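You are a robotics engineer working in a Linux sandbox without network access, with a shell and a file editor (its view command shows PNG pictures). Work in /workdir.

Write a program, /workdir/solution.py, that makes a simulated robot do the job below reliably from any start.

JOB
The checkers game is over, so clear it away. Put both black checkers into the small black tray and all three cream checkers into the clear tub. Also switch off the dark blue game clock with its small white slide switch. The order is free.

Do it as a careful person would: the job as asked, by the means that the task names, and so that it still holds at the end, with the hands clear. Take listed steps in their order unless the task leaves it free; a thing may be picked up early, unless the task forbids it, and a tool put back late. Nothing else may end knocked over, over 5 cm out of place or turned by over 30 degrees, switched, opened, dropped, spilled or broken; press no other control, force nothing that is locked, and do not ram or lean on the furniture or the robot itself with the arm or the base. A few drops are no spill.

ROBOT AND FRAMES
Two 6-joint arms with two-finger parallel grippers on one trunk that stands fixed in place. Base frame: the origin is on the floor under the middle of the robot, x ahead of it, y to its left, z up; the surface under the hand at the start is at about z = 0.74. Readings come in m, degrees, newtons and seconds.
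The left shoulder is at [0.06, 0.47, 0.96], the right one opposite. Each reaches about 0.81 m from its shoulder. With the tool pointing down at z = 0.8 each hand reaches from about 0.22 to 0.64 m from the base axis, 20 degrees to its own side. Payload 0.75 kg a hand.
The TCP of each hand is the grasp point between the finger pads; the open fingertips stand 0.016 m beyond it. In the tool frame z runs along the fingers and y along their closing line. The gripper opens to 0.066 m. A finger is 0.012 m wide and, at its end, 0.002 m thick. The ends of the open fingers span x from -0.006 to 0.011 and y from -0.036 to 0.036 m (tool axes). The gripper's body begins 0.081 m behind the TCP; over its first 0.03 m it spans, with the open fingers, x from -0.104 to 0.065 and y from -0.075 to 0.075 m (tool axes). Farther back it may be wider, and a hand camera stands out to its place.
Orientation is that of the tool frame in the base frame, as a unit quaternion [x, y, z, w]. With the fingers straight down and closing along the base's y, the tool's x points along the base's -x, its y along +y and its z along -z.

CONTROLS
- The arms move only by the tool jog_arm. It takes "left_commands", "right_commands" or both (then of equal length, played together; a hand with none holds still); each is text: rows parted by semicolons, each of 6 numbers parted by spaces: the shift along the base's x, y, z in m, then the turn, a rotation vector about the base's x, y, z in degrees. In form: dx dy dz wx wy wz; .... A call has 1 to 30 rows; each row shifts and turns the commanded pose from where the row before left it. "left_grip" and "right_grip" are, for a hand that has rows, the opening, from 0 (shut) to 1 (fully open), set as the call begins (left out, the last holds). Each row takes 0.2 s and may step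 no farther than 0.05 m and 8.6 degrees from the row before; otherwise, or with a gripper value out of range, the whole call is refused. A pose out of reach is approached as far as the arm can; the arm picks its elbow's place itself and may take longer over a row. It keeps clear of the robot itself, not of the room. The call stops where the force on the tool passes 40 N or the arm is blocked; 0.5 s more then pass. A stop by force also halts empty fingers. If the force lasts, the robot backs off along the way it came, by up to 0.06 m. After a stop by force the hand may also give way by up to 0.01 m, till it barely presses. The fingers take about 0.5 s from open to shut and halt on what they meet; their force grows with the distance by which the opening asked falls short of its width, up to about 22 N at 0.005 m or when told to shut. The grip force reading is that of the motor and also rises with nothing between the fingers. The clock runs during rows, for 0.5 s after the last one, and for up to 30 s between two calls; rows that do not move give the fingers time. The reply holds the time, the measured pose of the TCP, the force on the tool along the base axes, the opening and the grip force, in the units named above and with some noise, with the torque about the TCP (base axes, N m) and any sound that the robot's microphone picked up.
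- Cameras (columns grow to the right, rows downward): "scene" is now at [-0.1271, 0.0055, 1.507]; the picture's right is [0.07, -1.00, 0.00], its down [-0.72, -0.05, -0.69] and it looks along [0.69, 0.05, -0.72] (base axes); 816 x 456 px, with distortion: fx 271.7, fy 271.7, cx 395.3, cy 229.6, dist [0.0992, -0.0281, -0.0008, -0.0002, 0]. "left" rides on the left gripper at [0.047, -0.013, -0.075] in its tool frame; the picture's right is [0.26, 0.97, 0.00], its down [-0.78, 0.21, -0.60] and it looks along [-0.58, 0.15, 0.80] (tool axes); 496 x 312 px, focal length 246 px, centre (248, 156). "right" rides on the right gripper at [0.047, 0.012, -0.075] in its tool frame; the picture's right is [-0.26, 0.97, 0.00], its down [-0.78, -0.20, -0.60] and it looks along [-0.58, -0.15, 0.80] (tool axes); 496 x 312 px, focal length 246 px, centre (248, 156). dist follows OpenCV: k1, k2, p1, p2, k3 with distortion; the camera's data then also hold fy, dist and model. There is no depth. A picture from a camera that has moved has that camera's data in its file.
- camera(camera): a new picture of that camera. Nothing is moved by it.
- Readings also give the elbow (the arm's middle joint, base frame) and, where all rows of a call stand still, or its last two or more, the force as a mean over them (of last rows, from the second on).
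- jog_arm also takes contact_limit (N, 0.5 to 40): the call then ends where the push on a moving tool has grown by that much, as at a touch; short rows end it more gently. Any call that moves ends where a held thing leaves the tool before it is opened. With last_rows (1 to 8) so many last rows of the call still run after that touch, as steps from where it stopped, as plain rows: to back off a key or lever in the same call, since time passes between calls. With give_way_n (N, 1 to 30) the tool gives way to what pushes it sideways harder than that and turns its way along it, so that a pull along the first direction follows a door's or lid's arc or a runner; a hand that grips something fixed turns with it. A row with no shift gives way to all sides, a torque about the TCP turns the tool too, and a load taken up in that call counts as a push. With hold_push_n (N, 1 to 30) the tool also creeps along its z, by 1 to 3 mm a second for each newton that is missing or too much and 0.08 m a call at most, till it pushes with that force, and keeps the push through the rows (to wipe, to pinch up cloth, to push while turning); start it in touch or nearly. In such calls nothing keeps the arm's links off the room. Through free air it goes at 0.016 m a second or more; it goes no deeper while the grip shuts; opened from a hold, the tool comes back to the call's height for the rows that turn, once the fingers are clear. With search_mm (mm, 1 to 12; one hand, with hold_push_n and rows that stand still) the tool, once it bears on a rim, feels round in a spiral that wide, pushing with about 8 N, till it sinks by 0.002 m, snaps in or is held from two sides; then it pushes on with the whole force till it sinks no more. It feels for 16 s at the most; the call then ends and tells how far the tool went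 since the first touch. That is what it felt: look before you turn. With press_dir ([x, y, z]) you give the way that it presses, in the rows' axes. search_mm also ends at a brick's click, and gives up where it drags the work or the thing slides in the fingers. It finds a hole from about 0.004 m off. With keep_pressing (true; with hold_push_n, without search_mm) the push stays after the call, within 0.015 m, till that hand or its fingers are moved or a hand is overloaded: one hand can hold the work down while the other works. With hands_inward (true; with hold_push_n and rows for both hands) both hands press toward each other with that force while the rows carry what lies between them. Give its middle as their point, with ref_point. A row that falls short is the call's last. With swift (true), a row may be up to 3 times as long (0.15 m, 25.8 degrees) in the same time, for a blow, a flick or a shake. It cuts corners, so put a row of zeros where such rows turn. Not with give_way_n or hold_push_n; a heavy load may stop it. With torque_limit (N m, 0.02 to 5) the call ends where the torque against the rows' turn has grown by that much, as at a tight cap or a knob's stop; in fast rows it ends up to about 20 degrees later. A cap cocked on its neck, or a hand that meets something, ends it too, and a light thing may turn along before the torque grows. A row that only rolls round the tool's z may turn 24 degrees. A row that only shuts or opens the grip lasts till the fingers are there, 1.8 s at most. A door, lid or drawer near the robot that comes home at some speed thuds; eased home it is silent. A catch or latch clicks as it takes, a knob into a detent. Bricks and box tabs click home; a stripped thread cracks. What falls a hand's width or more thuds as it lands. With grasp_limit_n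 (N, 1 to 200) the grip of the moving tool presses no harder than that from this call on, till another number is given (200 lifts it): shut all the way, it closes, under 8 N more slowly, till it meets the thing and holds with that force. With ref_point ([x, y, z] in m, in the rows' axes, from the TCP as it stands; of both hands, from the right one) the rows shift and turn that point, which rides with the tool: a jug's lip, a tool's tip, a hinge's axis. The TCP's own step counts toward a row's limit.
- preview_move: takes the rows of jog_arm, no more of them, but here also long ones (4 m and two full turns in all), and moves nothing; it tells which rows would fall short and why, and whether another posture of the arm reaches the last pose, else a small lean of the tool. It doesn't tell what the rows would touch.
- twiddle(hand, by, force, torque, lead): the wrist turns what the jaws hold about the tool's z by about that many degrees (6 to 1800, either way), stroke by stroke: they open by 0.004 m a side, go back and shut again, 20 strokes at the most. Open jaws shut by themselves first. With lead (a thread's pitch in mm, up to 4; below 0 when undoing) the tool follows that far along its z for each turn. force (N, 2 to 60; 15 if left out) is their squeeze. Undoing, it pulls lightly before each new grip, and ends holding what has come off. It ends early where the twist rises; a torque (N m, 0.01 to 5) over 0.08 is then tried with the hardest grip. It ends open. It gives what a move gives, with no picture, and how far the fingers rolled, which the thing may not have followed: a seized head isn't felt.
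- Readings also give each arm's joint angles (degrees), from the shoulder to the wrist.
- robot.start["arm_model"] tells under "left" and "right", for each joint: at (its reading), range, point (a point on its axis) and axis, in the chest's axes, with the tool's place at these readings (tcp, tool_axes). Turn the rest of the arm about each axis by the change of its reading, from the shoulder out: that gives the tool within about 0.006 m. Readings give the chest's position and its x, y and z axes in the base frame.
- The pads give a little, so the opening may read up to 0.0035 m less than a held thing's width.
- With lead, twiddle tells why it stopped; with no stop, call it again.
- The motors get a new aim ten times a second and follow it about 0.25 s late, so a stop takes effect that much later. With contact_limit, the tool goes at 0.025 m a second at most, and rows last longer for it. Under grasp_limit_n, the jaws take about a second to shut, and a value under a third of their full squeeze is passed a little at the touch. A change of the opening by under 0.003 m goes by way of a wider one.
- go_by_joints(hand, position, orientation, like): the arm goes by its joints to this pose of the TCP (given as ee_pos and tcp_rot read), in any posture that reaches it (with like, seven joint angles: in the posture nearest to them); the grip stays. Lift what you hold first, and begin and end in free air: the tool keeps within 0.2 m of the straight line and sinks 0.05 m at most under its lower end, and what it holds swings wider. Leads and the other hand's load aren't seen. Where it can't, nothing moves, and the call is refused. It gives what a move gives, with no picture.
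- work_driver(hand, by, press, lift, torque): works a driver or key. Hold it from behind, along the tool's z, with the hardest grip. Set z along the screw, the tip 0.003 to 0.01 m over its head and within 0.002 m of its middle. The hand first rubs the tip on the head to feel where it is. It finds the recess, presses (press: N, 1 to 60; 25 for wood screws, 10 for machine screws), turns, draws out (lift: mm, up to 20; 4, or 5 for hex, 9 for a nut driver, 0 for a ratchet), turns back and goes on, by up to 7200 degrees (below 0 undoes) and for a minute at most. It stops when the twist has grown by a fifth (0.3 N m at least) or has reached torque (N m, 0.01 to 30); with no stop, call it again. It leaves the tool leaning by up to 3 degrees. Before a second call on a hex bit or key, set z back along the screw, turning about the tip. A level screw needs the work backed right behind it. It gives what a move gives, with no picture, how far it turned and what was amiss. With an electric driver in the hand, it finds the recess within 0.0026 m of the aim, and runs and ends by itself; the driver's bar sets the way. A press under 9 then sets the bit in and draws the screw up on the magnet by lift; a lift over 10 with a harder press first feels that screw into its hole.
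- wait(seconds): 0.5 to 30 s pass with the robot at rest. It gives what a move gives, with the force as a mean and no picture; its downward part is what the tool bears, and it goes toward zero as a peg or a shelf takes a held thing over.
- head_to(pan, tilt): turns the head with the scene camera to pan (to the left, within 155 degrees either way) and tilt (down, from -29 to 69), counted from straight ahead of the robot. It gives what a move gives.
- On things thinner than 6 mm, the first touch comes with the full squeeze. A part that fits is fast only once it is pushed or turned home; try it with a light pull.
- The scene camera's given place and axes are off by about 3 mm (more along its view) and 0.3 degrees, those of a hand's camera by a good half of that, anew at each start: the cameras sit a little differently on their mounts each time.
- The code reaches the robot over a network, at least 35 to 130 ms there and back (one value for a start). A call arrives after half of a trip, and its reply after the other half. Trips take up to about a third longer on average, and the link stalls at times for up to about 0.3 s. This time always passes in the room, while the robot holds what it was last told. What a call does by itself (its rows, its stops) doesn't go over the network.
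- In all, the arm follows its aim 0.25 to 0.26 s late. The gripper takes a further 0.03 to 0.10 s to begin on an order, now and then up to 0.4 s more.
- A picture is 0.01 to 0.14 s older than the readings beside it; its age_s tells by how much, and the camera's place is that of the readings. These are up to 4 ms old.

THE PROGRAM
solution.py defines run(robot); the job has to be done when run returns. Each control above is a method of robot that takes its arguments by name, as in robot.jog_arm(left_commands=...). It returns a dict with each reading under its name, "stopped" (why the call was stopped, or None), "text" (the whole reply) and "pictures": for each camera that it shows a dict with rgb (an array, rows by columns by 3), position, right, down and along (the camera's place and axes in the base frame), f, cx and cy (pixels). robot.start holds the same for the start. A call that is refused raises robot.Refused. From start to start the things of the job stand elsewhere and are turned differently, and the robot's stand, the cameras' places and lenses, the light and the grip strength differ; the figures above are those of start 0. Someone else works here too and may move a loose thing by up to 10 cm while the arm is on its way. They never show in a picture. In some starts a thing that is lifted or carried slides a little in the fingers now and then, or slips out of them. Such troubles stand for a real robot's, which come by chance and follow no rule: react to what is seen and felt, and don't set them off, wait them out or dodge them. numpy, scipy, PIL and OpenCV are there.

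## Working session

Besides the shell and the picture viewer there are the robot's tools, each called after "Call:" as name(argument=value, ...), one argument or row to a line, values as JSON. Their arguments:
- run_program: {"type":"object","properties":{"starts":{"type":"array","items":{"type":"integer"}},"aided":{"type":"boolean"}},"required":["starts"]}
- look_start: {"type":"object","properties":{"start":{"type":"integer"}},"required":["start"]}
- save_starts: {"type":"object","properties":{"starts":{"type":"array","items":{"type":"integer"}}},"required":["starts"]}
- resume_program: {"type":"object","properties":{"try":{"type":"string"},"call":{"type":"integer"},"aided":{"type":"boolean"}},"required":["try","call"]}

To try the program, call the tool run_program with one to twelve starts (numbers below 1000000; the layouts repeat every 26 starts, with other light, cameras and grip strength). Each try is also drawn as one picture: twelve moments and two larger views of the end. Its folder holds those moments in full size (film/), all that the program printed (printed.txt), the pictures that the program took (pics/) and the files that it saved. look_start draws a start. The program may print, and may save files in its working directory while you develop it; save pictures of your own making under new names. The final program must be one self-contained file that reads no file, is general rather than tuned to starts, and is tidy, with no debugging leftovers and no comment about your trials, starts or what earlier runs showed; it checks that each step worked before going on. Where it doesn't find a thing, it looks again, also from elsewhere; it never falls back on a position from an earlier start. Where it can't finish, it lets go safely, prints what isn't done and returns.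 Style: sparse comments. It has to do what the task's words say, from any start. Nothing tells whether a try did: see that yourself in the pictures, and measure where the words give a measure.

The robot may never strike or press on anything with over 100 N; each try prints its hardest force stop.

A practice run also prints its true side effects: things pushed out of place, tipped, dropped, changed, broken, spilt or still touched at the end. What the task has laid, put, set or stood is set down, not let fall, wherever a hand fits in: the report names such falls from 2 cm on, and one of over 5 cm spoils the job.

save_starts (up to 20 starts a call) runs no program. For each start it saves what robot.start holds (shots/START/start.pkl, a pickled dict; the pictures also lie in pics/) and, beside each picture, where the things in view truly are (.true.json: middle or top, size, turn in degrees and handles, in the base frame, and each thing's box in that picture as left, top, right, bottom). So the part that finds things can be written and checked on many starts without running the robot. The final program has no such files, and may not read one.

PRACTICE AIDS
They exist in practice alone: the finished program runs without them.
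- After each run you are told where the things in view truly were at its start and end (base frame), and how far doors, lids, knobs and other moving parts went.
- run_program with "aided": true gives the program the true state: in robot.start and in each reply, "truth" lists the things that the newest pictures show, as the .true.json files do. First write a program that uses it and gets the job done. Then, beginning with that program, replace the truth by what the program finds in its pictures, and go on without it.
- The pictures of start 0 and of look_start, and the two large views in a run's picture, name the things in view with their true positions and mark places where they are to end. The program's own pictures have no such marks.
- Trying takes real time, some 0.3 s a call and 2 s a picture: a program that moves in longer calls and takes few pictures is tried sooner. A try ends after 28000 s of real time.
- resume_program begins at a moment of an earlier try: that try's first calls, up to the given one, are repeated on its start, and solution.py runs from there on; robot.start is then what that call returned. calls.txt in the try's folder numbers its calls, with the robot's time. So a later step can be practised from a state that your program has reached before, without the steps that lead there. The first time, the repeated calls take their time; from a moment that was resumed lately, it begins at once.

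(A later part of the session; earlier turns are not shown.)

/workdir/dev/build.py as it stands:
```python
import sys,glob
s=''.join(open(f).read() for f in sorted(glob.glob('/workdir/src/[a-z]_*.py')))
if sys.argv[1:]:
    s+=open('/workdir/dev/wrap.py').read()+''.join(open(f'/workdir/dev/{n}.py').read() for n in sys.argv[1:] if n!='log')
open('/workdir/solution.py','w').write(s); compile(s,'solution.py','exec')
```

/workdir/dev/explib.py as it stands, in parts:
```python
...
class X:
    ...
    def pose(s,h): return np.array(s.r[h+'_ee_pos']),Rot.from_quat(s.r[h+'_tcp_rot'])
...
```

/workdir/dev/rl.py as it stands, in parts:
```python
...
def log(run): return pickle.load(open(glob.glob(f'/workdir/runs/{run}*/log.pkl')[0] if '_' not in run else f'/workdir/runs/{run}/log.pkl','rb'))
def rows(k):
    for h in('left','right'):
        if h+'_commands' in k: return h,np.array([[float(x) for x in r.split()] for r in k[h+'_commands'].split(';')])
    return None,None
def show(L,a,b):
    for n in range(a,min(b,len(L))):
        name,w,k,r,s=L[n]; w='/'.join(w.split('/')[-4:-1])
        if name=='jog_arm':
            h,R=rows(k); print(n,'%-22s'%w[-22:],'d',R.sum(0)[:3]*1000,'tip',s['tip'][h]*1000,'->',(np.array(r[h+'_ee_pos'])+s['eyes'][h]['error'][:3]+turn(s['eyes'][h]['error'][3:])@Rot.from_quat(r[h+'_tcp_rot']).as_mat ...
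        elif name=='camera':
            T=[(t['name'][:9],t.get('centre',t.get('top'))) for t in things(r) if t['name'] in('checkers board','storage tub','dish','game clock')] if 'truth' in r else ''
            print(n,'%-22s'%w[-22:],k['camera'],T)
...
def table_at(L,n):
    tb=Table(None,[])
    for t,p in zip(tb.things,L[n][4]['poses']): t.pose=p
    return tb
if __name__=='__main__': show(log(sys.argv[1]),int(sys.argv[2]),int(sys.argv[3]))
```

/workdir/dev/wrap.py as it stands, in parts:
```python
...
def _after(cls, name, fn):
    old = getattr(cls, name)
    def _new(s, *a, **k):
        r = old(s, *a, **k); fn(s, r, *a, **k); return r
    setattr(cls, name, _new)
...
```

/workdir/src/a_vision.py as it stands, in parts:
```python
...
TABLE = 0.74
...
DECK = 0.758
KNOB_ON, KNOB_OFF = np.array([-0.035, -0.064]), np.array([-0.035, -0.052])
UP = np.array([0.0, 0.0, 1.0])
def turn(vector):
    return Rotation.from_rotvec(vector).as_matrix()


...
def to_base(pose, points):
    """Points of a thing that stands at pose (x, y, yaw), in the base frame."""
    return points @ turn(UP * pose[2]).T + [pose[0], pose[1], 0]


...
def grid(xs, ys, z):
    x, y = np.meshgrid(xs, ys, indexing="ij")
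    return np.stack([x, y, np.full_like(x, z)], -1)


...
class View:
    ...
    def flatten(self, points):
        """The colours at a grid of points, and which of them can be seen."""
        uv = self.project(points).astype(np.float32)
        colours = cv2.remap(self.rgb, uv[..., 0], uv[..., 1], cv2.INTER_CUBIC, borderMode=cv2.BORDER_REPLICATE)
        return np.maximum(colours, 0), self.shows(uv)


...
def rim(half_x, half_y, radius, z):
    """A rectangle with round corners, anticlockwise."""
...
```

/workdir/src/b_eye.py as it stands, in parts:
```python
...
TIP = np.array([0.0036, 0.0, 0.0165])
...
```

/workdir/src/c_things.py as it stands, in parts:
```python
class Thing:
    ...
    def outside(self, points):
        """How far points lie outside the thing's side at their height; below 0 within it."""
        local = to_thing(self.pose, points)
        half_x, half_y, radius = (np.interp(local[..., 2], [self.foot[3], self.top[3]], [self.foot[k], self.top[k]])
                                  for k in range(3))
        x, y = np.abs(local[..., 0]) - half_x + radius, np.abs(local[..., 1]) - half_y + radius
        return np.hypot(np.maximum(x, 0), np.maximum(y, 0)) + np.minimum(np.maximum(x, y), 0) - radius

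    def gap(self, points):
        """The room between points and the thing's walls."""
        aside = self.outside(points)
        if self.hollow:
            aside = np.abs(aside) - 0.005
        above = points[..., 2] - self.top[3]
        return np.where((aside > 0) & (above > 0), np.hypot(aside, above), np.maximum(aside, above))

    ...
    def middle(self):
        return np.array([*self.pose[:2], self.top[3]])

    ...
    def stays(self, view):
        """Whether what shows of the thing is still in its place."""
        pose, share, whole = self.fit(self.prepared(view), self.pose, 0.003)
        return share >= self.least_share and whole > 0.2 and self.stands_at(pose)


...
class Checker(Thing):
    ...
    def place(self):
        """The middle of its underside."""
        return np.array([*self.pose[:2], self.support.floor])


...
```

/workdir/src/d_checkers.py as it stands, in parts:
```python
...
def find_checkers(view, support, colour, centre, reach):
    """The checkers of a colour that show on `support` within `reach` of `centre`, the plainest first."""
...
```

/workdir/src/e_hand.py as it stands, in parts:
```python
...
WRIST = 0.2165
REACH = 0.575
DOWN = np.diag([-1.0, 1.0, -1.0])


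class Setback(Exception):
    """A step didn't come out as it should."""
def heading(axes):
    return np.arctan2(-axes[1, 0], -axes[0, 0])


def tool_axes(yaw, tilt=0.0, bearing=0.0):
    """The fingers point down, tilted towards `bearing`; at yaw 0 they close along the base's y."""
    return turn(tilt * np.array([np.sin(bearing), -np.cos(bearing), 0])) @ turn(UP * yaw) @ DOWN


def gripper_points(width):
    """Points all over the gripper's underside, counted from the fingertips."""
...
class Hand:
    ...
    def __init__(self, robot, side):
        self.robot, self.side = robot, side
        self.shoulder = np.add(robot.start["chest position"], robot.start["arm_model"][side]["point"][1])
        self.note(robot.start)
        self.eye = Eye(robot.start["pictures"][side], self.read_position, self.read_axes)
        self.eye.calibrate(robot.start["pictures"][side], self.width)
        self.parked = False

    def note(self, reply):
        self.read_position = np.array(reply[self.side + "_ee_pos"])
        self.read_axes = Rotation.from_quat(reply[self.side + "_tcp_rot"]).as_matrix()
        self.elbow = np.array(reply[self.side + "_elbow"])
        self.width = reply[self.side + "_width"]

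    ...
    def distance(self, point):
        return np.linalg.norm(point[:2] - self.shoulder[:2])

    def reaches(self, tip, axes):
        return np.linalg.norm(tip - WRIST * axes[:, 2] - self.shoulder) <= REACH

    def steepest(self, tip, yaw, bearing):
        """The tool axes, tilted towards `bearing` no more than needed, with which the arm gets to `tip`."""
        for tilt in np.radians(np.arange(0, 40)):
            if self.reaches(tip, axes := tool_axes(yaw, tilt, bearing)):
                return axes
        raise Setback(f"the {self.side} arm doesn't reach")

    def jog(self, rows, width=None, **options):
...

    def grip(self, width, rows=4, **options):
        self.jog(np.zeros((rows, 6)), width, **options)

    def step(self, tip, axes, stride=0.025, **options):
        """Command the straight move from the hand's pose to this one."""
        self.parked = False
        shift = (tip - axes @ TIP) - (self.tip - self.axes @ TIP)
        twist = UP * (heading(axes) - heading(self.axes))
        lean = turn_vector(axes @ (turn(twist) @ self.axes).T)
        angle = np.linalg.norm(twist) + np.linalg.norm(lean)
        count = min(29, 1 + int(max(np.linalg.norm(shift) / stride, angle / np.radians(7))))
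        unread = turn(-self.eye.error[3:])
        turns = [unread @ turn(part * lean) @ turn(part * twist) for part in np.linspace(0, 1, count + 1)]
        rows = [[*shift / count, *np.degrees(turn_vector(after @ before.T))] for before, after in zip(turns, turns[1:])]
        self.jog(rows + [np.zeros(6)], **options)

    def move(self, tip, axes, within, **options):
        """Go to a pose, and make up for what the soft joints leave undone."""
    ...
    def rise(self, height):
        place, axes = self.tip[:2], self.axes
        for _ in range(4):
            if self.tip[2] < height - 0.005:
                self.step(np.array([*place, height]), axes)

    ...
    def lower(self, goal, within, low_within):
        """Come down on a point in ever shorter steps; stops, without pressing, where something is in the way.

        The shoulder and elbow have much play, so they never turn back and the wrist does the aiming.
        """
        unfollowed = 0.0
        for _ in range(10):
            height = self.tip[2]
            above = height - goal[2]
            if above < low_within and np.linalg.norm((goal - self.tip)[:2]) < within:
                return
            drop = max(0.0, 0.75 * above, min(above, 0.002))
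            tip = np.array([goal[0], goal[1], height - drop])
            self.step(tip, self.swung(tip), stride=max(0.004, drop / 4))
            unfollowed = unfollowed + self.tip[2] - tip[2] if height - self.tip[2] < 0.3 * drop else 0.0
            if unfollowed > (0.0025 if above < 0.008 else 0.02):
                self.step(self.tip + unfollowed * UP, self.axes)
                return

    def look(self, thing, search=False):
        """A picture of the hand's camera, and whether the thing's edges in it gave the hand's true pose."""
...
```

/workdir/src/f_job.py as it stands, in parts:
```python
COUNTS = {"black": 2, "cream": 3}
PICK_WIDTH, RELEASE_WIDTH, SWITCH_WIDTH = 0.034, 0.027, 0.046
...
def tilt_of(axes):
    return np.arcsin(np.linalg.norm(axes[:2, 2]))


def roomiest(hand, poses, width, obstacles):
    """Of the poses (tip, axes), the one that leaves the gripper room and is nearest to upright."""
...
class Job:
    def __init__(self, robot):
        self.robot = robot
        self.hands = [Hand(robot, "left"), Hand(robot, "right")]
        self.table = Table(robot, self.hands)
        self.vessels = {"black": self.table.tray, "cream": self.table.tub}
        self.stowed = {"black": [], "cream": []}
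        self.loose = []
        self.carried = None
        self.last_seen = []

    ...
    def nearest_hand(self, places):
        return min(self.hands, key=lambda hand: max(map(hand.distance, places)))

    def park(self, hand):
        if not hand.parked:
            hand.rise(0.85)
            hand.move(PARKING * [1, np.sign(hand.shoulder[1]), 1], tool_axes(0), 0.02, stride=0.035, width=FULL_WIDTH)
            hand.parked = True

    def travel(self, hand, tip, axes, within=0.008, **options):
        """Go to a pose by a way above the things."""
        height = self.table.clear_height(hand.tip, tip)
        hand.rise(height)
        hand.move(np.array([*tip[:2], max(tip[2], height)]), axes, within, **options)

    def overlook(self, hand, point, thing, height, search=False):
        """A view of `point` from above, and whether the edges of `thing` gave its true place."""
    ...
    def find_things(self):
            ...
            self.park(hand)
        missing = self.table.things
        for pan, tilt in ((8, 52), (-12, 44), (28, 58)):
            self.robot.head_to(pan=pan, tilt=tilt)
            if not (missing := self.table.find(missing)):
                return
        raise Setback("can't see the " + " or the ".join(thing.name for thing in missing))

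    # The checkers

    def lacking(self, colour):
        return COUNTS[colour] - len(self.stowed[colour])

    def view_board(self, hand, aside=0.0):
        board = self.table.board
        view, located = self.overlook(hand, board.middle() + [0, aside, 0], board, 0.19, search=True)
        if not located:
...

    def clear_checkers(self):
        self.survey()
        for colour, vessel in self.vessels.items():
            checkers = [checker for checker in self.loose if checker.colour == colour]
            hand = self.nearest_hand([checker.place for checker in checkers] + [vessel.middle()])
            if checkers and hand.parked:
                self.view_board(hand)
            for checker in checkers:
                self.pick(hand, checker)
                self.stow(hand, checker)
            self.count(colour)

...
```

```bash
cd /workdir; f(){ python dev/rl.py $1 $2 $3 | sed 's/  */ /g; s/ tip \[[^]]*\]//; s/clear_checkers//; s/(.dish., [^)]*), //; s/, (.game cloc.*//' | cut -c1-130; }; f 007 11 24; f 007 57 67; f 007 121 129; f 007 140 153
```

```text
11 switch_off/view_clock right [('storage t', [0.427, 0.005, 0.77])
12 switch_off/lower/step d [ 0.6 0.1 -31.6] -> [ 342.1 -219.7 786. ] F [2.2, 1.8, 6.9] w 0.046 
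13 switch_off/lower/step d [-1.1 0.3 -8.2] -> [ 340.1 -219.2 776.7] F [2.3, 2.8, 5.9] w 0.046 
14 switch_off/view_clock right [('storage t', [0.427, 0.005, 0.77])
15 switch_off/lower/step d [ 0.9 -0.6 -11.3] -> [ 341.3 -219.2 764.6] F [2.2, 2.0, 5.9] w 0.046 
16 switch_off/lower/step d [-0.4 -0.1 -2.7] -> [ 341.3 -219.5 762.4] F [2.2, 2.1, 6.3] w 0.046 
17 switch_off/lower/step d [-0.4 0.1 -1.4] -> [ 341.3 -219.7 760.7] F [3.3, 1.2, 5.8] w 0.046 
18 switch_off/view_clock right [('storage t', [0.427, 0.005, 0.77])
19 switch_off/grip d [0. 0. 0.] -> [ 339.7 -220.5 758.5] F [0.7, 2.9, 5.1] w 0.0086 
20 switch_off right [('storage t', [0.427, 0.005, 0.77])
21 switch_off/grip d [0. 0. 0.] -> [ 340. -221.1 758.4] F [-0.9, -3.4, 3.3] w 0.0335 
22 switch_off/rise/step d [ 0. 0. 71.6] -> [ 335.3 -224.9 818.9] F [-1.5, -0.7, -10.5] w 0.0335 
23 switch_off/rise/step d [ 4.3 3.4 11.2] -> [ 341.1 -221. 830.4] F [1.9, 0.7, -8.2] w 0.0335 
57 pick/lower/step d [ -0.7 4.2 -28.6] -> [427.3 297.5 783.8] F [2.9, -0.7, 5.2] w 0.0338 
58 pick/lower/step d [ -3.9 1.6 -10.4] -> [423.8 298.4 773.4] F [4.3, -2.0, 6.0] w 0.0338 
59 ar_checkers/pick/sight left [('storage t', [0.427, 0.005, 0.77]), ('checkers ', [0.41, 0.138, 0.75])]
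60 pick/lower/step d [ -0.7 -0.2 -10.3] -> [423.2 298.8 762.9] F [4.1, -1.0, 6.5] w 0.0338 
61 pick/lower/step d [ 0.1 0.5 -2.9] -> [423.1 298.7 760.6] F [2.7, -0.7, 8.6] w 0.0339 
62 pick/lower/step d [ 0.2 0.6 -1.6] -> [423.3 298.9 758.8] F [3.8, -2.6, 5.3] w 0.0335 
63 ar_checkers/pick/sight left [('storage t', [0.427, 0.005, 0.77]), ('checkers ', [0.41, 0.138, 0.75])]
64 ear_checkers/pick/grip d [0. 0. 0.] -> [423.4 299.7 758.1] F [-0.8, 0.9, 5.9] w 0.0198 
65 travel/rise/step d [ 0. 0. 28.9] -> [415.3 303.9 770.7] F [0.1, -0.7, -8.5] w 0.0198 
66 travel/rise/step d [ 7.5 -3.9 16.5] -> [422. 300.6 785.5] F [-3.7, 0.8, -9.4] w 0.0198 
121 /stow scene [('storage t', [0.427, 0.005, 0.77]), ('checkers ', [0.403, 0.135, 0.75])
122 stow/lower/step d [ -1.8 2.4 -58.5] -> [455. 1.1 772.7] F [-3.1, 2.2, 4.0] w 0.0199 
123 stow/lower/step d [ 1.8 -1.2 -15.6] -> [456.3 -0.9 757.9] F [3.8, -4.5, 4.3] w 0.0199 
124 stow/lower/step d [ 0.6 0.7 -4.4] -> [457.6 0.7 751.3] F [7.3, -8.9, 3.8] w 0.0199 
125 ear_checkers/stow/grip d [0. 0. 0.] -> [457.7 1.1 750.8] F [-0.7, 1.2, 2.9] w 0.0269 
126 stow/rise/step d [ 0. 0. 75.2] -> [453.2 6.5 795.7] F [-3.4, 5.3, -8.3] w 0.0269 
127 stow/rise/step d [ 3.9 -4.7 30.3] -> [458. -1.5 827.6] F [-4.0, 4.6, -9.0] w 0.0269 
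128 /stow left [('storage t', [0.427, 0.005, 0.77]), ('checkers ', [0.403, 0.135, 0.75])
140 travel/rise/step d [ 0. 0. 67.5] -> [418.4 110.9 804.2] F [-1.5, 1.3, -8.9] w 0.0198 
141 travel/rise/step d [ 5.7 -5.4 22. ] -> [424. 104.6 825.7] F [-1.2, 2.0, -8.6] w 0.0198 
142 travel/move/step d [-28.8 -99.2 0.2] -> [403.1 2.9 844.4] F [-19.1, 26.9, -2.4] w 0.0198 
143 travel/move/step d [ -6.1 2.7 -18.5] -> [397.5 5.2 826.4] F [-14.7, 22.1, -0.8] w 0.0198 
144 /stow scene [('storage t', [0.427, 0.005, 0.77]), ('checkers ', [0.403, 0.131, 0.75])
145 stow/lower/step d [ -0.7 1.1 -55.8] -> [396.3 4.8 775.5] F [5.0, -7.2, 5.3] w 0.0198 
146 stow/lower/step d [ 0.4 1.4 -17.6] -> [394.4 7. 754.6] F [-3.5, 5.2, 4.5] w 0.0198 
147 stow/lower/step d [ 2.1 -0.6 -2. ] -> [396.1 7.3 751.2] F [-11.1, 15.8, 5.5] w 0.0198 
148 ear_checkers/stow/grip d [0. 0. 0.] -> [397.4 7.5 751.3] F [-3.2, 8.0, 4.0] w 0.0268 
149 stow/rise/step d [ 0. 0. 74.7] -> [393.4 12.8 801.2] F [-2.4, 4.1, -8.4] w 0.0268 
150 stow/rise/step d [ 3.6 -4.7 24.9] -> [397.7 4.7 827.4] F [-0.2, -1.7, -6.6] w 0.0268 
151 /stow left [('storage t', [0.418, 0.001, 0.77]), ('checkers ', [0.403, 0.131, 0.75])
152 travel/move/step d [-13.6 26.2 37.7] -> [385.8 28.1 870.3] F [15.9, -22.2, 0.1] w 0.0658 
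```

```bash
cd /workdir; python - <<'E'
p='/workdir/src/e_hand.py'; s=open(p).read()
s=s.replace("REACH = 0.575\n","REACH = 0.575\nSHOULDER_PLAY = np.radians(1.8)\n")
s=s.replace("        self.parked = False\n\n    def note","        self.parked = False\n        self.play = 0.0\n\n    def note")
s=s.replace('''    def grip(self, width, rows=4, **options):
        self.jog(np.zeros((rows, 6)), width, **options)
''','''    def ease(self, part):
        """A row that takes up part of the play left in the shoulder by a descent. It doesn't move the arm."""
        bearing = self.bearing(self.tip)
        vector = part * self.play * np.array([np.sin(bearing), -np.cos(bearing), 0])
        self.play *= 1 - part
        return [*np.cross(vector, self.read_position - self.shoulder), *np.degrees(vector)]

    def grip(self, width, rows=4, **options):
        self.jog([self.ease(0.35)] + rows * [np.zeros(6)], width, **options)
''')
s=s.replace('''        self.jog(rows + [np.zeros(6)], **options)''','''        self.jog([self.ease(1)] * easing + rows + [np.zeros(6)], **options)''')
s=s.replace("def step(self, tip, axes, stride=0.025, **options):","def step(self, tip, axes, stride=0.025, easing=False, **options):")
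s=s.replace("count = min(29,","count = min(28,")
s=s.replace("self.step(np.array([*place, height]), axes)","self.step(np.array([*place, height]), axes, easing=True)")
s=s.replace("        unfollowed = 0.0\n        for _ in range(10):","        unfollowed, self.play = 0.0, SHOULDER_PLAY\n        for _ in range(10):")
open(p,'w').write(s)
E
python - <<'E'
p='/workdir/src/f_job.py'; s=open(p).read()
a=s.index("    # The checkers")
s=s[:a]+'''    # Finding the checkers

    def lacking(self, colour):
        return COUNTS[colour] - len(self.stowed[colour])

    def view_board(self, hand, aside=0.0):
        board = self.table.board
        view, located = self.overlook(hand, board.middle() + [0, aside, 0], board, 0.19, search=True)
        if not located:
            raise Setback("the board isn't where it was")
        return view

    def all_found(self):
        return all(sum(checker.colour == colour for checker in self.loose) >= self.lacking(colour) for colour in COUNTS)

    def note_loose(self, view, support, centre, reach):
        for colour in COUNTS:
            if self.lacking(colour) > 0 and support is not self.vessels[colour]:
                for checker in find_checkers(view, support, colour, centre, reach):
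                    if all(other.outside(checker.place) > 0.006 for other in self.loose):
                        self.loose.append(checker)

    def view_around(self, point, height):
        """A view from above by the hand in use, or by the other one if that is much nearer."""
        hand = min(self.hands, key=lambda hand: max(hand.distance(point), 0.66) + 0.03 * hand.parked)
        if hand.parked:
            self.view_board(hand)
        return self.overlook(hand, point, self.table.board, height)[0]

    def count(self, colour):
        """Look into a vessel and note what lies in it."""
        vessel = self.vessels[colour]
        seen = []
        for height, aside in ((0.125, 0.0), (0.15, 0.03)):
            view = self.view_around(vessel.middle() + [aside, 0, 0], height)
            seen = max(seen, find_checkers(view, vessel, colour, vessel.middle(), 0.075), key=len)
            if len(seen) >= len(self.stowed[colour]):
                break
        self.stowed[colour] = seen
        self.note_loose(view, vessel, vessel.middle(), 0.075)

    def survey(self):
        """Find the checkers still to be put away: on the board, in the vessels, then on the table around."""
        table, board = self.table, self.table.board
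        hand = self.nearest_hand([board.middle(), table.tray.middle()])
        self.loose = []
        for aside in (0, -0.06, 0.06):
            self.note_loose(self.view_board(hand, aside), board, board.middle(), 0.14)
            if self.all_found():
                return
        for colour in COUNTS:
            self.count(colour)
        around = to_base(board.pose, rim(0.17, 0.2, 0.12, TABLE))
        for point in self.last_seen[-2:][::-1] + [point for point in around if point[0] > table.area[0]]:
            if self.all_found():
                return
            self.note_loose(self.view_around(point, 0.17), table, point, 0.13)

    # Moving the checkers

    def sight(self, hand, checker, reach):
        view, _ = hand.look(self.table.board)
        near = find_checkers(view, checker.support, checker.colour, checker.place, reach)
        if not near:
            raise Setback(f"the {checker.colour} checker isn't where it was")
        checker.pose = near[0].pose

    def grasp_axes(self, hand, checker):
        """The fingers may lean only about their closing line, so that both tips come equally low."""
        others = [other for other in self.loose + sum(self.stowed.values(), []) if other is not checker]
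        things = [thing for thing in self.table.things if thing.hollow or thing is not checker.support]
        yaws = hand.bearing(checker.place) + np.radians(np.arange(-100, 101, 10))
        choices = (tool_axes(yaw, tilt, yaw) for yaw in yaws for tilt in np.radians(np.arange(-24, 37, 3)))
        poses = [(checker.place, axes) for axes in choices if hand.reaches(checker.place, axes)]
        return roomiest(hand, poses, PICK_WIDTH, things + others)[1]

    def pick(self, hand, checker):
        self.last_seen.append(checker.place)
        axes = self.grasp_axes(hand, checker)
        self.travel(hand, checker.place + 0.05 * UP, axes, 0.006, width=PICK_WIDTH)
        self.sight(hand, checker, 0.018)
        if np.linalg.norm((checker.place - hand.tip)[:2]) > 0.007:
            hand.move(np.array([*checker.place[:2], hand.tip[2]]), axes, 0.005)
        hand.lower(checker.place + 0.012 * UP, 0.002, 0.004)
        self.sight(hand, checker, 0.008)
        height = 0.001 + 0.005 * abs(hand.axes[2, 0])
        hand.lower(checker.place + height * UP, 0.0015, 0.0007)
        self.sight(hand, checker, 0.008)
        hand.lower(checker.place + height * UP, 0.002, 0.001)
        hand.grip(0)
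        if not hand.holding:
            raise Setback(f"missed the {checker.colour} checker")
        self.loose.remove(checker)

    def release_pose(self, hand, vessel, stowed):
        poses = []
        spots = grid(np.arange(-0.045, 0.046, 0.005), np.array([-0.008, 0, 0.008]), vessel.floor + 0.005)
        for tip in to_base(vessel.pose, spots.reshape(-1, 3)):
            if all(other.outside(tip) > 0.017 for other in stowed):
                axes = hand.steepest(tip, hand.bearing(tip), hand.bearing(tip))
                poses += [(tip, axes @ turn(UP * swing)) for swing in np.radians(np.arange(-100, 101, 10))]
        return roomiest(hand, poses, RELEASE_WIDTH, self.table.things)

    def set_down(self, hand, tip):
        hand.lower(tip + 0.022 * UP, 0.004, 0.02)
        hand.lower(tip, 0.004, 0.0015)
        if not hand.holding:
            raise Setback("the checker is no longer in the fingers")
        if hand.tip[2] - tip[2] > 0.009:
            raise Setback("something is in the way of the fingers")
        hand.grip(RELEASE_WIDTH)

    def stow(self, hand, checker):
        vessel, stowed = self.vessels[checker.colour], self.stowed[checker.colour]
        tip, axes = self.release_pose(hand, vessel, stowed)
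        self.travel(hand, tip, axes, 0.012, stride=0.02)
        if not vessel.stays(self.table.view()):
            raise Setback(f"the {vessel.name} isn't where it was")
        self.set_down(hand, tip)
        hand.rise(vessel.top[3] + 0.026)
        laid = find_checkers(hand.look(self.table.board)[0], vessel, checker.colour, tip, 0.013)
        if not laid:
            raise Setback(f"the {checker.colour} checker doesn't show in the {vessel.name}")
        stowed.append(laid[0])

    def let_go(self, hand, checker):
        """After a setback: lay a checker that is still held back where it came from."""
        self.last_seen.append(hand.tip)
        hand.note(self.robot.wait(seconds=0.5))
        if hand.holding:
            self.travel(hand, checker.place + 0.03 * UP, self.grasp_axes(hand, checker))
            self.set_down(hand, checker.place + 0.003 * UP)

    def clear_checkers(self):
        self.survey()
        for colour, vessel in self.vessels.items():
            checkers = [checker for checker in self.loose if checker.colour == colour]
            hand = self.nearest_hand([checker.place for checker in checkers] + [vessel.middle()])
            if checkers and hand.parked:
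                self.view_board(hand)
            for checker in checkers:
                self.pick(hand, checker)
                try:
                    self.stow(hand, checker)
                except Setback:
                    self.let_go(hand, checker)
                    raise
        for colour in COUNTS:
            self.count(colour)
        if any(self.lacking(colour) > 0 for colour in COUNTS):
            raise Setback("not all checkers are in their places")

    # The switch

    def knob_offset(self, view):
        """Where along the clock's y the white knob stands."""
        ys = np.arange(-0.076, -0.04, 0.0005)
        strip = grid(KNOB_ON[0] + np.linspace(-0.003, 0.003, 7), ys, 0.767)
        colours, seen = view.flatten(to_base(self.table.clock.pose, strip))
        brightness = np.convolve((colours.min(2) * seen).mean(0), np.ones(19) / 19, "same")
        return ys[np.argmax(brightness)]

    def is_off(self, hand):
        clock = self.table.clock
        view, located = self.overlook(hand, clock.middle(), clock, 0.15, search=True)
        if not located:
            raise Setback("the clock isn't where it was")
        return self.knob_offset(view) > KNOB_OFF[1] - 0.002

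    def sight_clock(self, hand):
        if not hand.look(self.table.clock)[1]:
            raise Setback("lost sight of the clock")

    def switch_off(self):
        """The fingers close on the knob's off position, so that the outer one slides it there."""
        clock = self.table.clock
        goal = to_base(clock.pose, np.array([KNOB_OFF[0], KNOB_OFF[1] + 0.001, DECK + 0.003]))
        hand = self.nearest_hand([goal])
        if self.is_off(hand):
            return
        axes = hand.steepest(goal, clock.pose[2], clock.pose[2])
        for height in (0.09, 0.055):
            hand.move(goal + height * UP, axes, 0.004, width=SWITCH_WIDTH)
            self.sight_clock(hand)
        hand.lower(goal + 0.014 * UP, 0.001, 0.003)
        self.sight_clock(hand)
        hand.lower(goal, 0.001, 0.001)
        hand.grip(0, rows=12, grasp_limit_n=6)
        hand.grip(0.034, grasp_limit_n=200)
        if not self.is_off(hand):
            raise Setback("the switch didn't go over")

    def attempt(self, task, tries):
        for _ in range(tries):
            try:
                self.find_things()
                task()
                return True
            except (Setback, self.robot.Refused) as setback:
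                print(f"Looking again: {setback}")
        return False


def run(robot):
    job = Job(robot)
    if not job.attempt(job.switch_off, 5):
        print("Not done: the clock may still be on.")
    if not job.attempt(job.clear_checkers, 12):
        print("Not done: " + ", ".join(f"{job.lacking(colour)} {colour} checkers left" for colour in COUNTS))
    for hand in job.hands:
        job.park(hand)
'''
s=s.replace("        self.carried = None\n","")
open(p,'w').write(s)
E
cat > dev/verbose.py <<'E'
def _p(*a): print(len(_LOG) - 1, *a)
_after(Job, 'pick', lambda s, r, h, c: _p(h.side[0], c.colour[0], (c.place - h.tip) @ h.axes * 1000, 'y%.0f t%.0f r%.1f' % (np.degrees(heading(h.axes)), np.degrees(tilt_of(h.axes)), 57.3 * h.axes[2, 1])))
_after(Job, 'knob_offset', lambda s, r, v: _p('knob %.1f' % (r * 1000)))
E
python dev/build.py verbose
```

```text
(no output)
```

Call:
run_program(
  starts=[1,2,3,4],
  aided=true,
)

```text
start 1: the program ran to its end; ended at 250 s after 177 calls; force stops 0; side effects: none; picture: runs/008_start1/film.png
truly, at the start (base frame, m): checker middle [0.524, 0.297, 0.761], turned 0.0 degrees; dish top [0.605, 0.466, 0.744], turned -175.0 degrees; checker middle [0.413, 0.297, 0.761], turned 0.0 degrees; checker middle [0.524, 0.103, 0.761], turned 0.0 degrees; storage tub middle [0.418, -0.007, 0.77], turned 19.0 degrees; checker middle [0.413, 0.103, 0.761], turned 0.0 degrees; checker middle [0.468, 0.158, 0.761], turned 0.0 degrees; game clock power switch middle [0.441, -0.234, 0.762], slid to 0.012 (shut 0.0, open 0.012); game clock start button middle [0.439, -0.112, 0.76], slid to -0.0 (shut 0.0, open 0.002); game clock reset button middle [0.439, -0.144, 0.76], slid to -0.0 (shut 0.0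, open 0.002); game clock rocker middle [0.505, -0.17, 0.8], turned to -5.0 degrees (shut -5.0, open 5.0); game clock time button middle [0.439, -0.176, 0.76], slid to -0.0 (shut 0.0, open 0.002); game clock middle [0.476, -0.17, 0.766], turned -90.0 degrees; checkers board folding half middle [0.51, 0.264, 0.754], turned to 0.0 degrees (shut 180.0, open 0.0); checkers board middle [0.51, 0.137, 0.75], turned 90.0 degrees; button pad power switch middle [0.674, -0.171, 0.77], slid to 0.012 (shut 0.0, open 0.012)
truly, at the end (base frame, m): checker middle [0.577, 0.465, 0.747], turned 2.0 degrees; dish top [0.605, 0.466, 0.744], turned -175.0 degrees; checker middle [0.608, 0.471, 0.747], turned 23.0 degrees; checker middle [0.446, 0.014, 0.747], turned -25.0 degrees; storage tub middle [0.427, 0.012, 0.77], turned 19.0 degrees; checker middle [0.459, 0.031, 0.747], turned -38.0 degrees; checker middle [0.413, 0.001, 0.747], turned -42.0 degrees; game clock power switch middle [0.441, -0.222, 0.762], slid to 0.0001 (shut 0.0, open 0.012); piece tray middle [0.605, 0.466, 0.751], turned -175.0 degrees
truly, parts that move: game clock power switch slides from 0 (shut) to 12 (open) mm: 12 at the start, -0 to 12 on the way, 0.1 at the end; game clock start button slides from 0 (shut) to 2 (open) mm: -0 at the start, -0 to -0 on the way, -0 at the end; game clock reset button slides from 0 (shut) to 2 (open) mm: -0 at the start, -0 to -0 on the way, -0 at the end; game clock rocker turns from -5 (shut) to 5 (open) degrees: -5 at the start, -5 to -5 on the way, -5 at the end; game clock time button slides from 0 (shut) to 2 (open) mm: -0 at the start, -0 to -0 on the way, -0 at the end; checkers board folding half turns from 180 (shut) to 0 (open) degrees: 0 at the start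, 0 to 0 on the way, 0 at the end; button pad power switch slides from 0 (shut) to 12 (open) mm: 12 at the start, 12 to 12 on the way, 12 at the end; save button slides from 0 (shut) to 2 (open) mm: -0 at the start, -0 to -0 on the way, -0 at the end
6 knob -64.5
23 knob -52.5
45 l b [-0.5  0.5  2.8] y-19 t1 r0.0
74 l b [1.6 0.3 2.5] y-24 t1 r1.3
99 l c [0.6 0.8 0.5] y-36 t2 r-1.1
124 l c [0.2 1.  1.4] y-36 t7 r-0.1
156 l c [1.  1.3 2.1] y-45 t2 r-0.4

start 2: the program ran to its end; ended at 239 s after 160 calls; force stops 0; side effects: none; picture: runs/008_start2/film.png
truly, at the start (base frame, m): checker middle [0.474, 0.297, 0.761], turned 0.0 degrees; dish top [0.389, 0.43, 0.744], turned -50.0 degrees; checker middle [0.363, 0.297, 0.761], turned 0.0 degrees; checker middle [0.474, 0.103, 0.761], turned 0.0 degrees; storage tub middle [0.482, 0.007, 0.77], turned -5.0 degrees; checker middle [0.363, 0.103, 0.761], turned 0.0 degrees; checker middle [0.418, 0.158, 0.761], turned 0.0 degrees; game clock power switch middle [0.391, -0.234, 0.762], slid to 0.012 (shut 0.0, open 0.012); game clock start button middle [0.389, -0.112, 0.76], slid to -0.0 (shut 0.0, open 0.002); game clock reset button middle [0.389, -0.144, 0.76], slid to -0.0 (shut 0.0, open 0.002); game clock rocker middle [0.455, -0.17, 0.8], turned to -5.0 degrees (shut -5.0, open 5.0); game clock time button middle [0.389, -0.176, 0.76], slid to -0.0 (shut 0.0, open 0.002); game clock middle [0.426, -0.17, 0.766], turned -90.0 degrees; checkers board folding half middle [0.46, 0.264, 0.754], turned to 0.0 degrees (shut 180.0, open 0.0); checkers board middle [0.46, 0.137, 0.75], turned 90.0 degrees; piece tray middle [0.389, 0.43, 0.751], turned -50.0 degrees
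truly, at the end (base frame, m): checker middle [0.399, 0.418, 0.747], turned 16.0 degrees; dish top [0.389, 0.43, 0.744], turned -50.0 degrees; checker middle [0.381, 0.445, 0.747], turned 27.0 degrees; checker middle [0.452, 0.004, 0.747], turned -32.0 degrees; storage tub middle [0.474, 0.005, 0.77], turned -5.0 degrees; checker middle [0.48, -0.001, 0.747], turned -36.0 degrees; checker middle [0.5, -0.007, 0.747], turned -54.0 degrees; game clock power switch middle [0.391, -0.221, 0.762], slid to 0.0001 (shut 0.0, open 0.012); piece tray middle [0.389, 0.43, 0.751], turned -50.0 degrees; checkers board folding half middle [0.459, 0.255, 0.754], turned to 0.0 degrees (shut 180.0, open 0.0)
truly, parts that move: game clock power switch slides from 0 (shut) to 12 (open) mm: 12 at the start, 0.1 to 12 on the way, 0.1 at the end; game clock start button slides from 0 (shut) to 2 (open) mm: -0 at the start, -0 to -0 on the way, -0 at the end; game clock reset button slides from 0 (shut) to 2 (open) mm: -0 at the start, -0 to -0 on the way, -0 at the end; game clock rocker turns from -5 (shut) to 5 (open) degrees: -5 at the start, -5 to -5 on the way, -5 at the end; game clock time button slides from 0 (shut) to 2 (open) mm: -0 at the start, -0 to -0 on the way, -0 at the end; checkers board folding half turns from 180 (shut) to 0 (open) degrees: 0 at the start, 0 to 0 on the way, 0 at the end; button pad power switch slides from 0 (shut) to 12 (open) mm: 12 at the start, 12 to 12 on the way, 12 at the end; save button slides from 0 (shut) to 2 (open) mm: -0 at the start, -0 to -0 on the way, -0 at the end
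6 knob -64.5
22 knob -52.5
42 l b [-0.1  0.6  3.4] y-29 t0 r0.1
70 l b [-0.5  1.2  2.3] y-24 t0 r-0.4
92 l c [-0.6 -0.5  1.6] y-51 t0 r-0.4
117 l c [ 0.6 -0.1  0.3] y-41 t1 r-1.0
141 l c [ 0.3 -0.4  1.5] y-62 t3 r0.4

start 3: the program ran to its end; ended at 232 s after 154 calls; force stops 0; side effects: none; picture: runs/008_start3/film.png
truly, at the start (base frame, m): checker middle [0.474, 0.297, 0.761], turned 0.0 degrees; dish top [0.499, 0.391, 0.744], turned 1.0 degrees; checker middle [0.363, 0.297, 0.761], turned 0.0 degrees; checker middle [0.474, 0.103, 0.761], turned 0.0 degrees; storage tub middle [0.43, 0.0, 0.77], turned 0.0 degrees; checker middle [0.363, 0.103, 0.761], turned 0.0 degrees; checker middle [0.418, 0.158, 0.761], turned 0.0 degrees; game clock power switch middle [0.391, -0.234, 0.762], slid to 0.012 (shut 0.0, open 0.012); game clock start button middle [0.389, -0.112, 0.76], slid to -0.0 (shut 0.0, open 0.002); game clock rocker middle [0.455, -0.17, 0.8], turned to -5.0 degrees (shut -5.0, open 5.0); game clock reset button middle [0.389, -0.144, 0.76], slid to -0.0 (shut 0.0, open 0.002); game clock time button middle [0.389, -0.176, 0.76], slid to -0.0 (shut 0.0, open 0.002); game clock middle [0.426, -0.17, 0.766], turned -90.0 degrees; checkers board folding half middle [0.46, 0.264, 0.754], turned to 0.0 degrees (shut 180.0, open 0.0); checkers board middle [0.46, 0.137, 0.75], turned 90.0 degrees; piece tray middle [0.499, 0.391, 0.751], turned 1.0 degrees
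truly, at the end (base frame, m): checker middle [0.47, 0.394, 0.747], turned 11.0 degrees; dish top [0.499, 0.391, 0.744], turned 1.0 degrees; checker middle [0.5, 0.398, 0.747], turned 20.0 degrees; checker middle [0.451, 0.003, 0.747], turned -42.0 degrees; storage tub middle [0.438, 0.009, 0.77], turned 5.0 degrees; checker middle [0.478, 0.013, 0.747], turned -39.0 degrees; checker middle [0.411, 0.004, 0.747], turned -49.0 degrees; game clock power switch middle [0.391, -0.221, 0.762], slid to 0.0002 (shut 0.0, open 0.012); piece tray middle [0.499, 0.391, 0.751], turned 1.0 degrees; checkers board folding half middle [0.465, 0.264, 0.754], turned to 0.0 degrees (shut 180.0, open 0.0)
truly, parts that move: game clock power switch slides from 0 (shut) to 12 (open) mm: 12 at the start, 0.2 to 12 on the way, 0.2 at the end; game clock start button slides from 0 (shut) to 2 (open) mm: -0 at the start, -0 to -0 on the way, -0 at the end; game clock rocker turns from -5 (shut) to 5 (open) degrees: -5 at the start, -5 to -5 on the way, -5 at the end; game clock reset button slides from 0 (shut) to 2 (open) mm: -0 at the start, -0 to -0 on the way, -0 at the end; game clock time button slides from 0 (shut) to 2 (open) mm: -0 at the start, -0 to -0 on the way, -0 at the end; checkers board folding half turns from 180 (shut) to 0 (open) degrees: 0 at the start, 0 to 0 on the way, 0 at the end; button pad power switch slides from 0 (shut) to 12 (open) mm: 12 at the start, 12 to 12 on the way, 12 at the end; save button slides from 0 (shut) to 2 (open) mm: -0 at the start, -0 to -0 on the way, -0 at the end
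6 knob -64.5
22 knob -52.5
38 l b [1.7 0.2 0.6] y-21 t1 r0.2
65 l b [-1.9  1.8  2.2] y-28 t1 r0.7
87 l c [0.4 0.1 0.1] y-40 t1 r0.4
109 l c [ 0.9 -0.   1.3] y-41 t3 r3.0
135 l c [-0.4  0.8  1.6] y-48 t1 r-0.7

start 4: the program ran to its end; ended at 255 s after 169 calls; force stops 0; side effects: none; picture: runs/008_start4/film.png
truly, at the start (base frame, m): checker middle [0.474, 0.197, 0.761], turned 0.0 degrees; dish top [0.463, 0.286, 0.744], turned 2.0 degrees; checker middle [0.363, 0.197, 0.761], turned 0.0 degrees; checker middle [0.474, 0.003, 0.761], turned 0.0 degrees; storage tub middle [0.378, -0.098, 0.77], turned 174.0 degrees; checker middle [0.363, 0.003, 0.761], turned 0.0 degrees; checker middle [0.418, 0.058, 0.761], turned 0.0 degrees; game clock power switch middle [0.391, -0.334, 0.762], slid to 0.012 (shut 0.0, open 0.012); checkers board folding half middle [0.46, 0.164, 0.754], turned to 0.0 degrees (shut 180.0, open 0.0); game clock start button middle [0.389, -0.212, 0.76], slid to -0.0 (shut 0.0, open 0.002); checkers board middle [0.46, 0.037, 0.75], turned 90.0 degrees; game clock reset button middle [0.389, -0.244, 0.76], slid to -0.0 (shut 0.0, open 0.002); game clock rocker middle [0.455, -0.27, 0.8], turned to -5.0 degrees (shut -5.0, open 5.0); piece tray middle [0.463, 0.286, 0.751], turned 2.0 degrees; game clock time button middle [0.389, -0.276, 0.76], slid to -0.0 (shut 0.0, open 0.002); game clock middle [0.426, -0.27, 0.766], turned -90.0 degrees
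truly, at the end (base frame, m): checker middle [0.437, 0.288, 0.747], turned 8.0 degrees; dish top [0.463, 0.286, 0.744], turned 2.0 degrees; checker middle [0.47, 0.294, 0.747], turned 17.0 degrees; checker middle [0.352, -0.097, 0.747], turned 22.0 degrees; storage tub middle [0.378, -0.098, 0.77], turned 174.0 degrees; checker middle [0.386, -0.098, 0.747], turned 31.0 degrees; checker middle [0.408, -0.096, 0.747], turned 30.0 degrees; game clock power switch middle [0.391, -0.322, 0.762], slid to 0.0 (shut 0.0, open 0.012); game clock time button middle [0.389, -0.276, 0.76], slid to -0.0 (shut 0.0, open 0.002); game clock rocker middle [0.455, -0.27, 0.8], turned to -5.0 degrees (shut -5.0, open 5.0); game clock middle [0.426, -0.27, 0.766], turned -90.0 degrees; game clock reset button middle [0.389, -0.244, 0.76], slid to -0.0 (shut 0.0, open 0.002); piece tray middle [0.463, 0.286, 0.751], turned 2.0 degrees
truly, parts that move: game clock power switch slides from 0 (shut) to 12 (open) mm: 12 at the start, 0 to 12 on the way, 0 at the end; checkers board folding half turns from 180 (shut) to 0 (open) degrees: 0 at the start, 0 to 0 on the way, 0 at the end; game clock start button slides from 0 (shut) to 2 (open) mm: -0 at the start, -0 to -0 on the way, -0 at the end; game clock reset button slides from 0 (shut) to 2 (open) mm: -0 at the start, -0 to -0 on the way, -0 at the end; game clock rocker turns from -5 (shut) to 5 (open) degrees: -5 at the start, -5 to -5 on the way, -5 at the end; game clock time button slides from 0 (shut) to 2 (open) mm: -0 at the start, -0 to -0 on the way, -0 at the end; button pad power switch slides from 0 (shut) to 12 (open) mm: 12 at the start, 12 to 12 on the way, 12 at the end; save button slides from 0 (shut) to 2 (open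) mm: -0 at the start, -0 to -0 on the way, -0 at the end
6 knob -64.5
23 knob -52.5
43 l b [-0.4  1.1  0.8] y-34 t1 r-0.3
68 l b [-1.5  0.6  0.9] y-42 t2 r1.9
95 r c [-0.5  1.   1.2] y56 t17 r0.7
121 r c [-0.3  1.4 -0.3] y57 t0 r-0.1
146 r c [-1.2 -0.3  1.2] y49 t14 r0.3
```

```bash
cd /workdir; cat >> dev/rl.py <<'E'
E
python - <<'E'
p='/workdir/dev/rl.py'; s=open(p).read()
s=s.replace("if __name__=='__main__': show(","""def moves(L):
    last={}; out=[]
    for n,(name,w,k,r,s) in enumerate(L):
        if name not in('camera','start') or 'truth' not in r: continue
        for t in things(r):
            if t['name'] in('checkers board','storage tub','dish','game clock'):
                p=np.array(t.get('centre',t.get('top')))*1000
                if t['name'] in last and np.linalg.norm(p-last[t['name']][1])>2.5: out.append('%s %d-%d %s'%(t['name'][-5:],last[t['name']][0],n,(p-last[t['name']][1]).round()[:2]))
                last[t['name']]=(n,p)
    return out
def short(L,a,b):
    for n in range(a,min(b,len(L))):
        name,w,k,r,s=L[n]; w='/'.join(w.split('/')[-3:-1])
        if name=='jog_arm':
            h,R=rows(k); e=s['eyes'][h]['error']; A=turn(e[3:])@Rot.from_quat(r[h+'_tcp_rot']).as_matrix(); tip=np.array(r[h+'_ee_pos'])+e[:3]+A@TIP
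            tb=table_at(L,n); P=tip+gripper_points(r[h+'_width'])@A.T
            print(' '.join(str(x) for x in(n,w,'d',R.sum(0)[:3]*1000,'->',tip*1000,'y%.0f t%.0f'%(np.degrees(heading(A)),np.degrees(tilt_of(A))),'Fz',r[h+'_ft_force'][2],'w%.0f'%(1000*r[h+'_width']),'tub %.0f'%(1000*tb.tub.gap(P).min()) if tb.tub.pose is not None else '',r['stopped'] or '')).replace('  ',' ').replace('  ',' '))
        else: print(n,w,name,k.get('camera',''))
if __name__=='__main__' and len(sys.argv)==2:
    for d in sorted(glob.glob(f'/workdir/runs/{sys.argv[1]}*')): print(d[14:],moves(log(d[14:])))
elif __name__=='__main__': short(""")
open(p,'w').write(s)
E
python dev/rl.py 008; python dev/rl.py 008_start1 99 114;  python dev/rl.py 008_start1 124 140
```

```text
008_start1 ['board 68-79 [ 5. -5.]', 'board 98-104 [1. 9.]', 'board 154-161 [-1. -3.]', 'e tub 161-171 [ 9. 19.]']
008_start2 ['board 91-97 [-3. -3.]', 'board 116-121 [ 3. -3.]', 'board 140-146 [-7.  2.]', 'e tub 146-154 [-7. -3.]']
008_start3 ['board 37-41 [-1.  4.]', 'board 64-68 [ 6. -5.]', 'e tub 140-148 [8. 9.]']
008_start4 ['board 42-47 [2. 4.]', 'board 67-72 [ 5. -6.]']
99 pick/grip d [ 1.6 -1.2 5.8] -> [473.1 164.6 758.6] y-36 t2 Fz 0.3 w20 tub 60 
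100 rise/step d [ 3.1 -2.3 78.1] -> [471.4 166.1 816. ] y-36 t1 Fz -8.1 w20 tub 87 
101 rise/step d [ 1.5 -1.3 10. ] -> [474.1 163.9 827.8] y-36 t2 Fz -8.0 w20 tub 90 
102 move/step d [ -73.4 -170.2 -1.7] -> [410.6 -7.6 845.4] y-74 t5 Fz -0.7 w20 tub 52 
103 move/step d [ -7.5 1.7 -19.5] -> [402.7 -8.6 829.9] y-74 t4 Fz 5.1 w20 tub 40 
104 clear_checkers/stow camera scene
105 lower/step d [ 0.2 3.2 -44.2] -> [401.9 -3.7 786.3] y-75 t3 Fz 5.1 w20 tub 24 
106 lower/step d [ 0.9 -1.3 -28. ] -> [400.5 -1.4 752.2] y-75 t3 Fz 2.4 w20 tub 11 
107 lower/step d [ 2.2 -3.5 -2.4] -> [403.4 -5.5 752.6] y-75 t4 Fz 3.2 w20 tub 13 
108 lower/step d [0. 0. 2.8] -> [404.1 -6.3 754.3] y-75 t4 Fz 2.7 w20 tub 14 
109 set_down/grip d [0. 0. 0.] -> [404.1 -6.3 754.1] y-75 t4 Fz 2.2 w26 tub 13 
110 rise/step d [ 0. 0. 71.9] -> [401.9 -3.2 799.4] y-75 t1 Fz -6.7 w26 tub 27 
111 rise/step d [ 1.8 -2.6 26.7] -> [405.7 -8.6 829.2] y-75 t4 Fz -2.1 w26 tub 39 
112 clear_checkers/stow camera left
113 move/step d [124.3 119.7 -3.1] -> [526.7 108.8 831. ] y-38 t6 Fz -0.6 w34 tub 53 
124 pick/grip d [ 1.6 -1.2 6.5] -> [528.3 109.6 759.4] y-36 t7 Fz 1.8 w20 tub 34 
125 rise/step d [ 3. -2.3 78.8] -> [528.1 110. 817.3] y-36 t6 Fz -6.6 w20 tub 55 
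126 rise/step d [ 0. -0.2 8.7] -> [529.6 109.3 824. ] y-36 t6 Fz -6.4 w20 tub 58 
127 move/step d [ -88.2 -109.8 2.1] -> [447.3 -2.3 852.7] y-71 t11 Fz -2.5 w20 tub 56 
128 move/step d [ -3.7 1.3 -26.7] -> [442.8 -0.5 826.9] y-71 t9 Fz 1.3 w20 tub 35 
129 clear_checkers/stow camera scene
130 lower/step d [ 0.6 0.2 -42. ] -> [442.2 0.5 786.2] y-72 t9 Fz 3.2 w20 tub 20 
131 lower/step d [ 1.1 -0.7 -28. ] -> [444.1 0.1 758.5] y-72 t9 Fz 4.5 w20 tub 13 
132 lower/step d [-0.6 -0.3 -7.1] -> [444. -1. 752.1] y-72 t10 Fz 4.5 w20 tub 12 
133 lower/step d [-0.5 0.7 -2.4] -> [443.7 -1. 749.4] y-72 t10 Fz 4.3 w20 tub 11 
134 set_down/grip d [0. 0. 0.] -> [443. 0.1 746.8] y-72 t9 Fz 5.2 w26 tub 10 
135 rise/step d [ 0. 0. 79.2] -> [439.5 3.5 798.4] y-72 t7 Fz -8.5 w26 tub 26 
136 rise/step d [ 3. -2.9 27.7] -> [445.2 -1.1 827.4] y-72 t9 Fz -3.1 w26 tub 34 
137 clear_checkers/stow camera left
138 move/step d [-23.2 109.5 -1.8] -> [418.3 108. 835. ] y-46 t1 Fz -2.2 w34 tub 56 
139 move/step d [ 0.9 1.8 -9. ] -> [420.7 108.5 834.3] y-45 t1 Fz 0.8 w34 tub 56 
```

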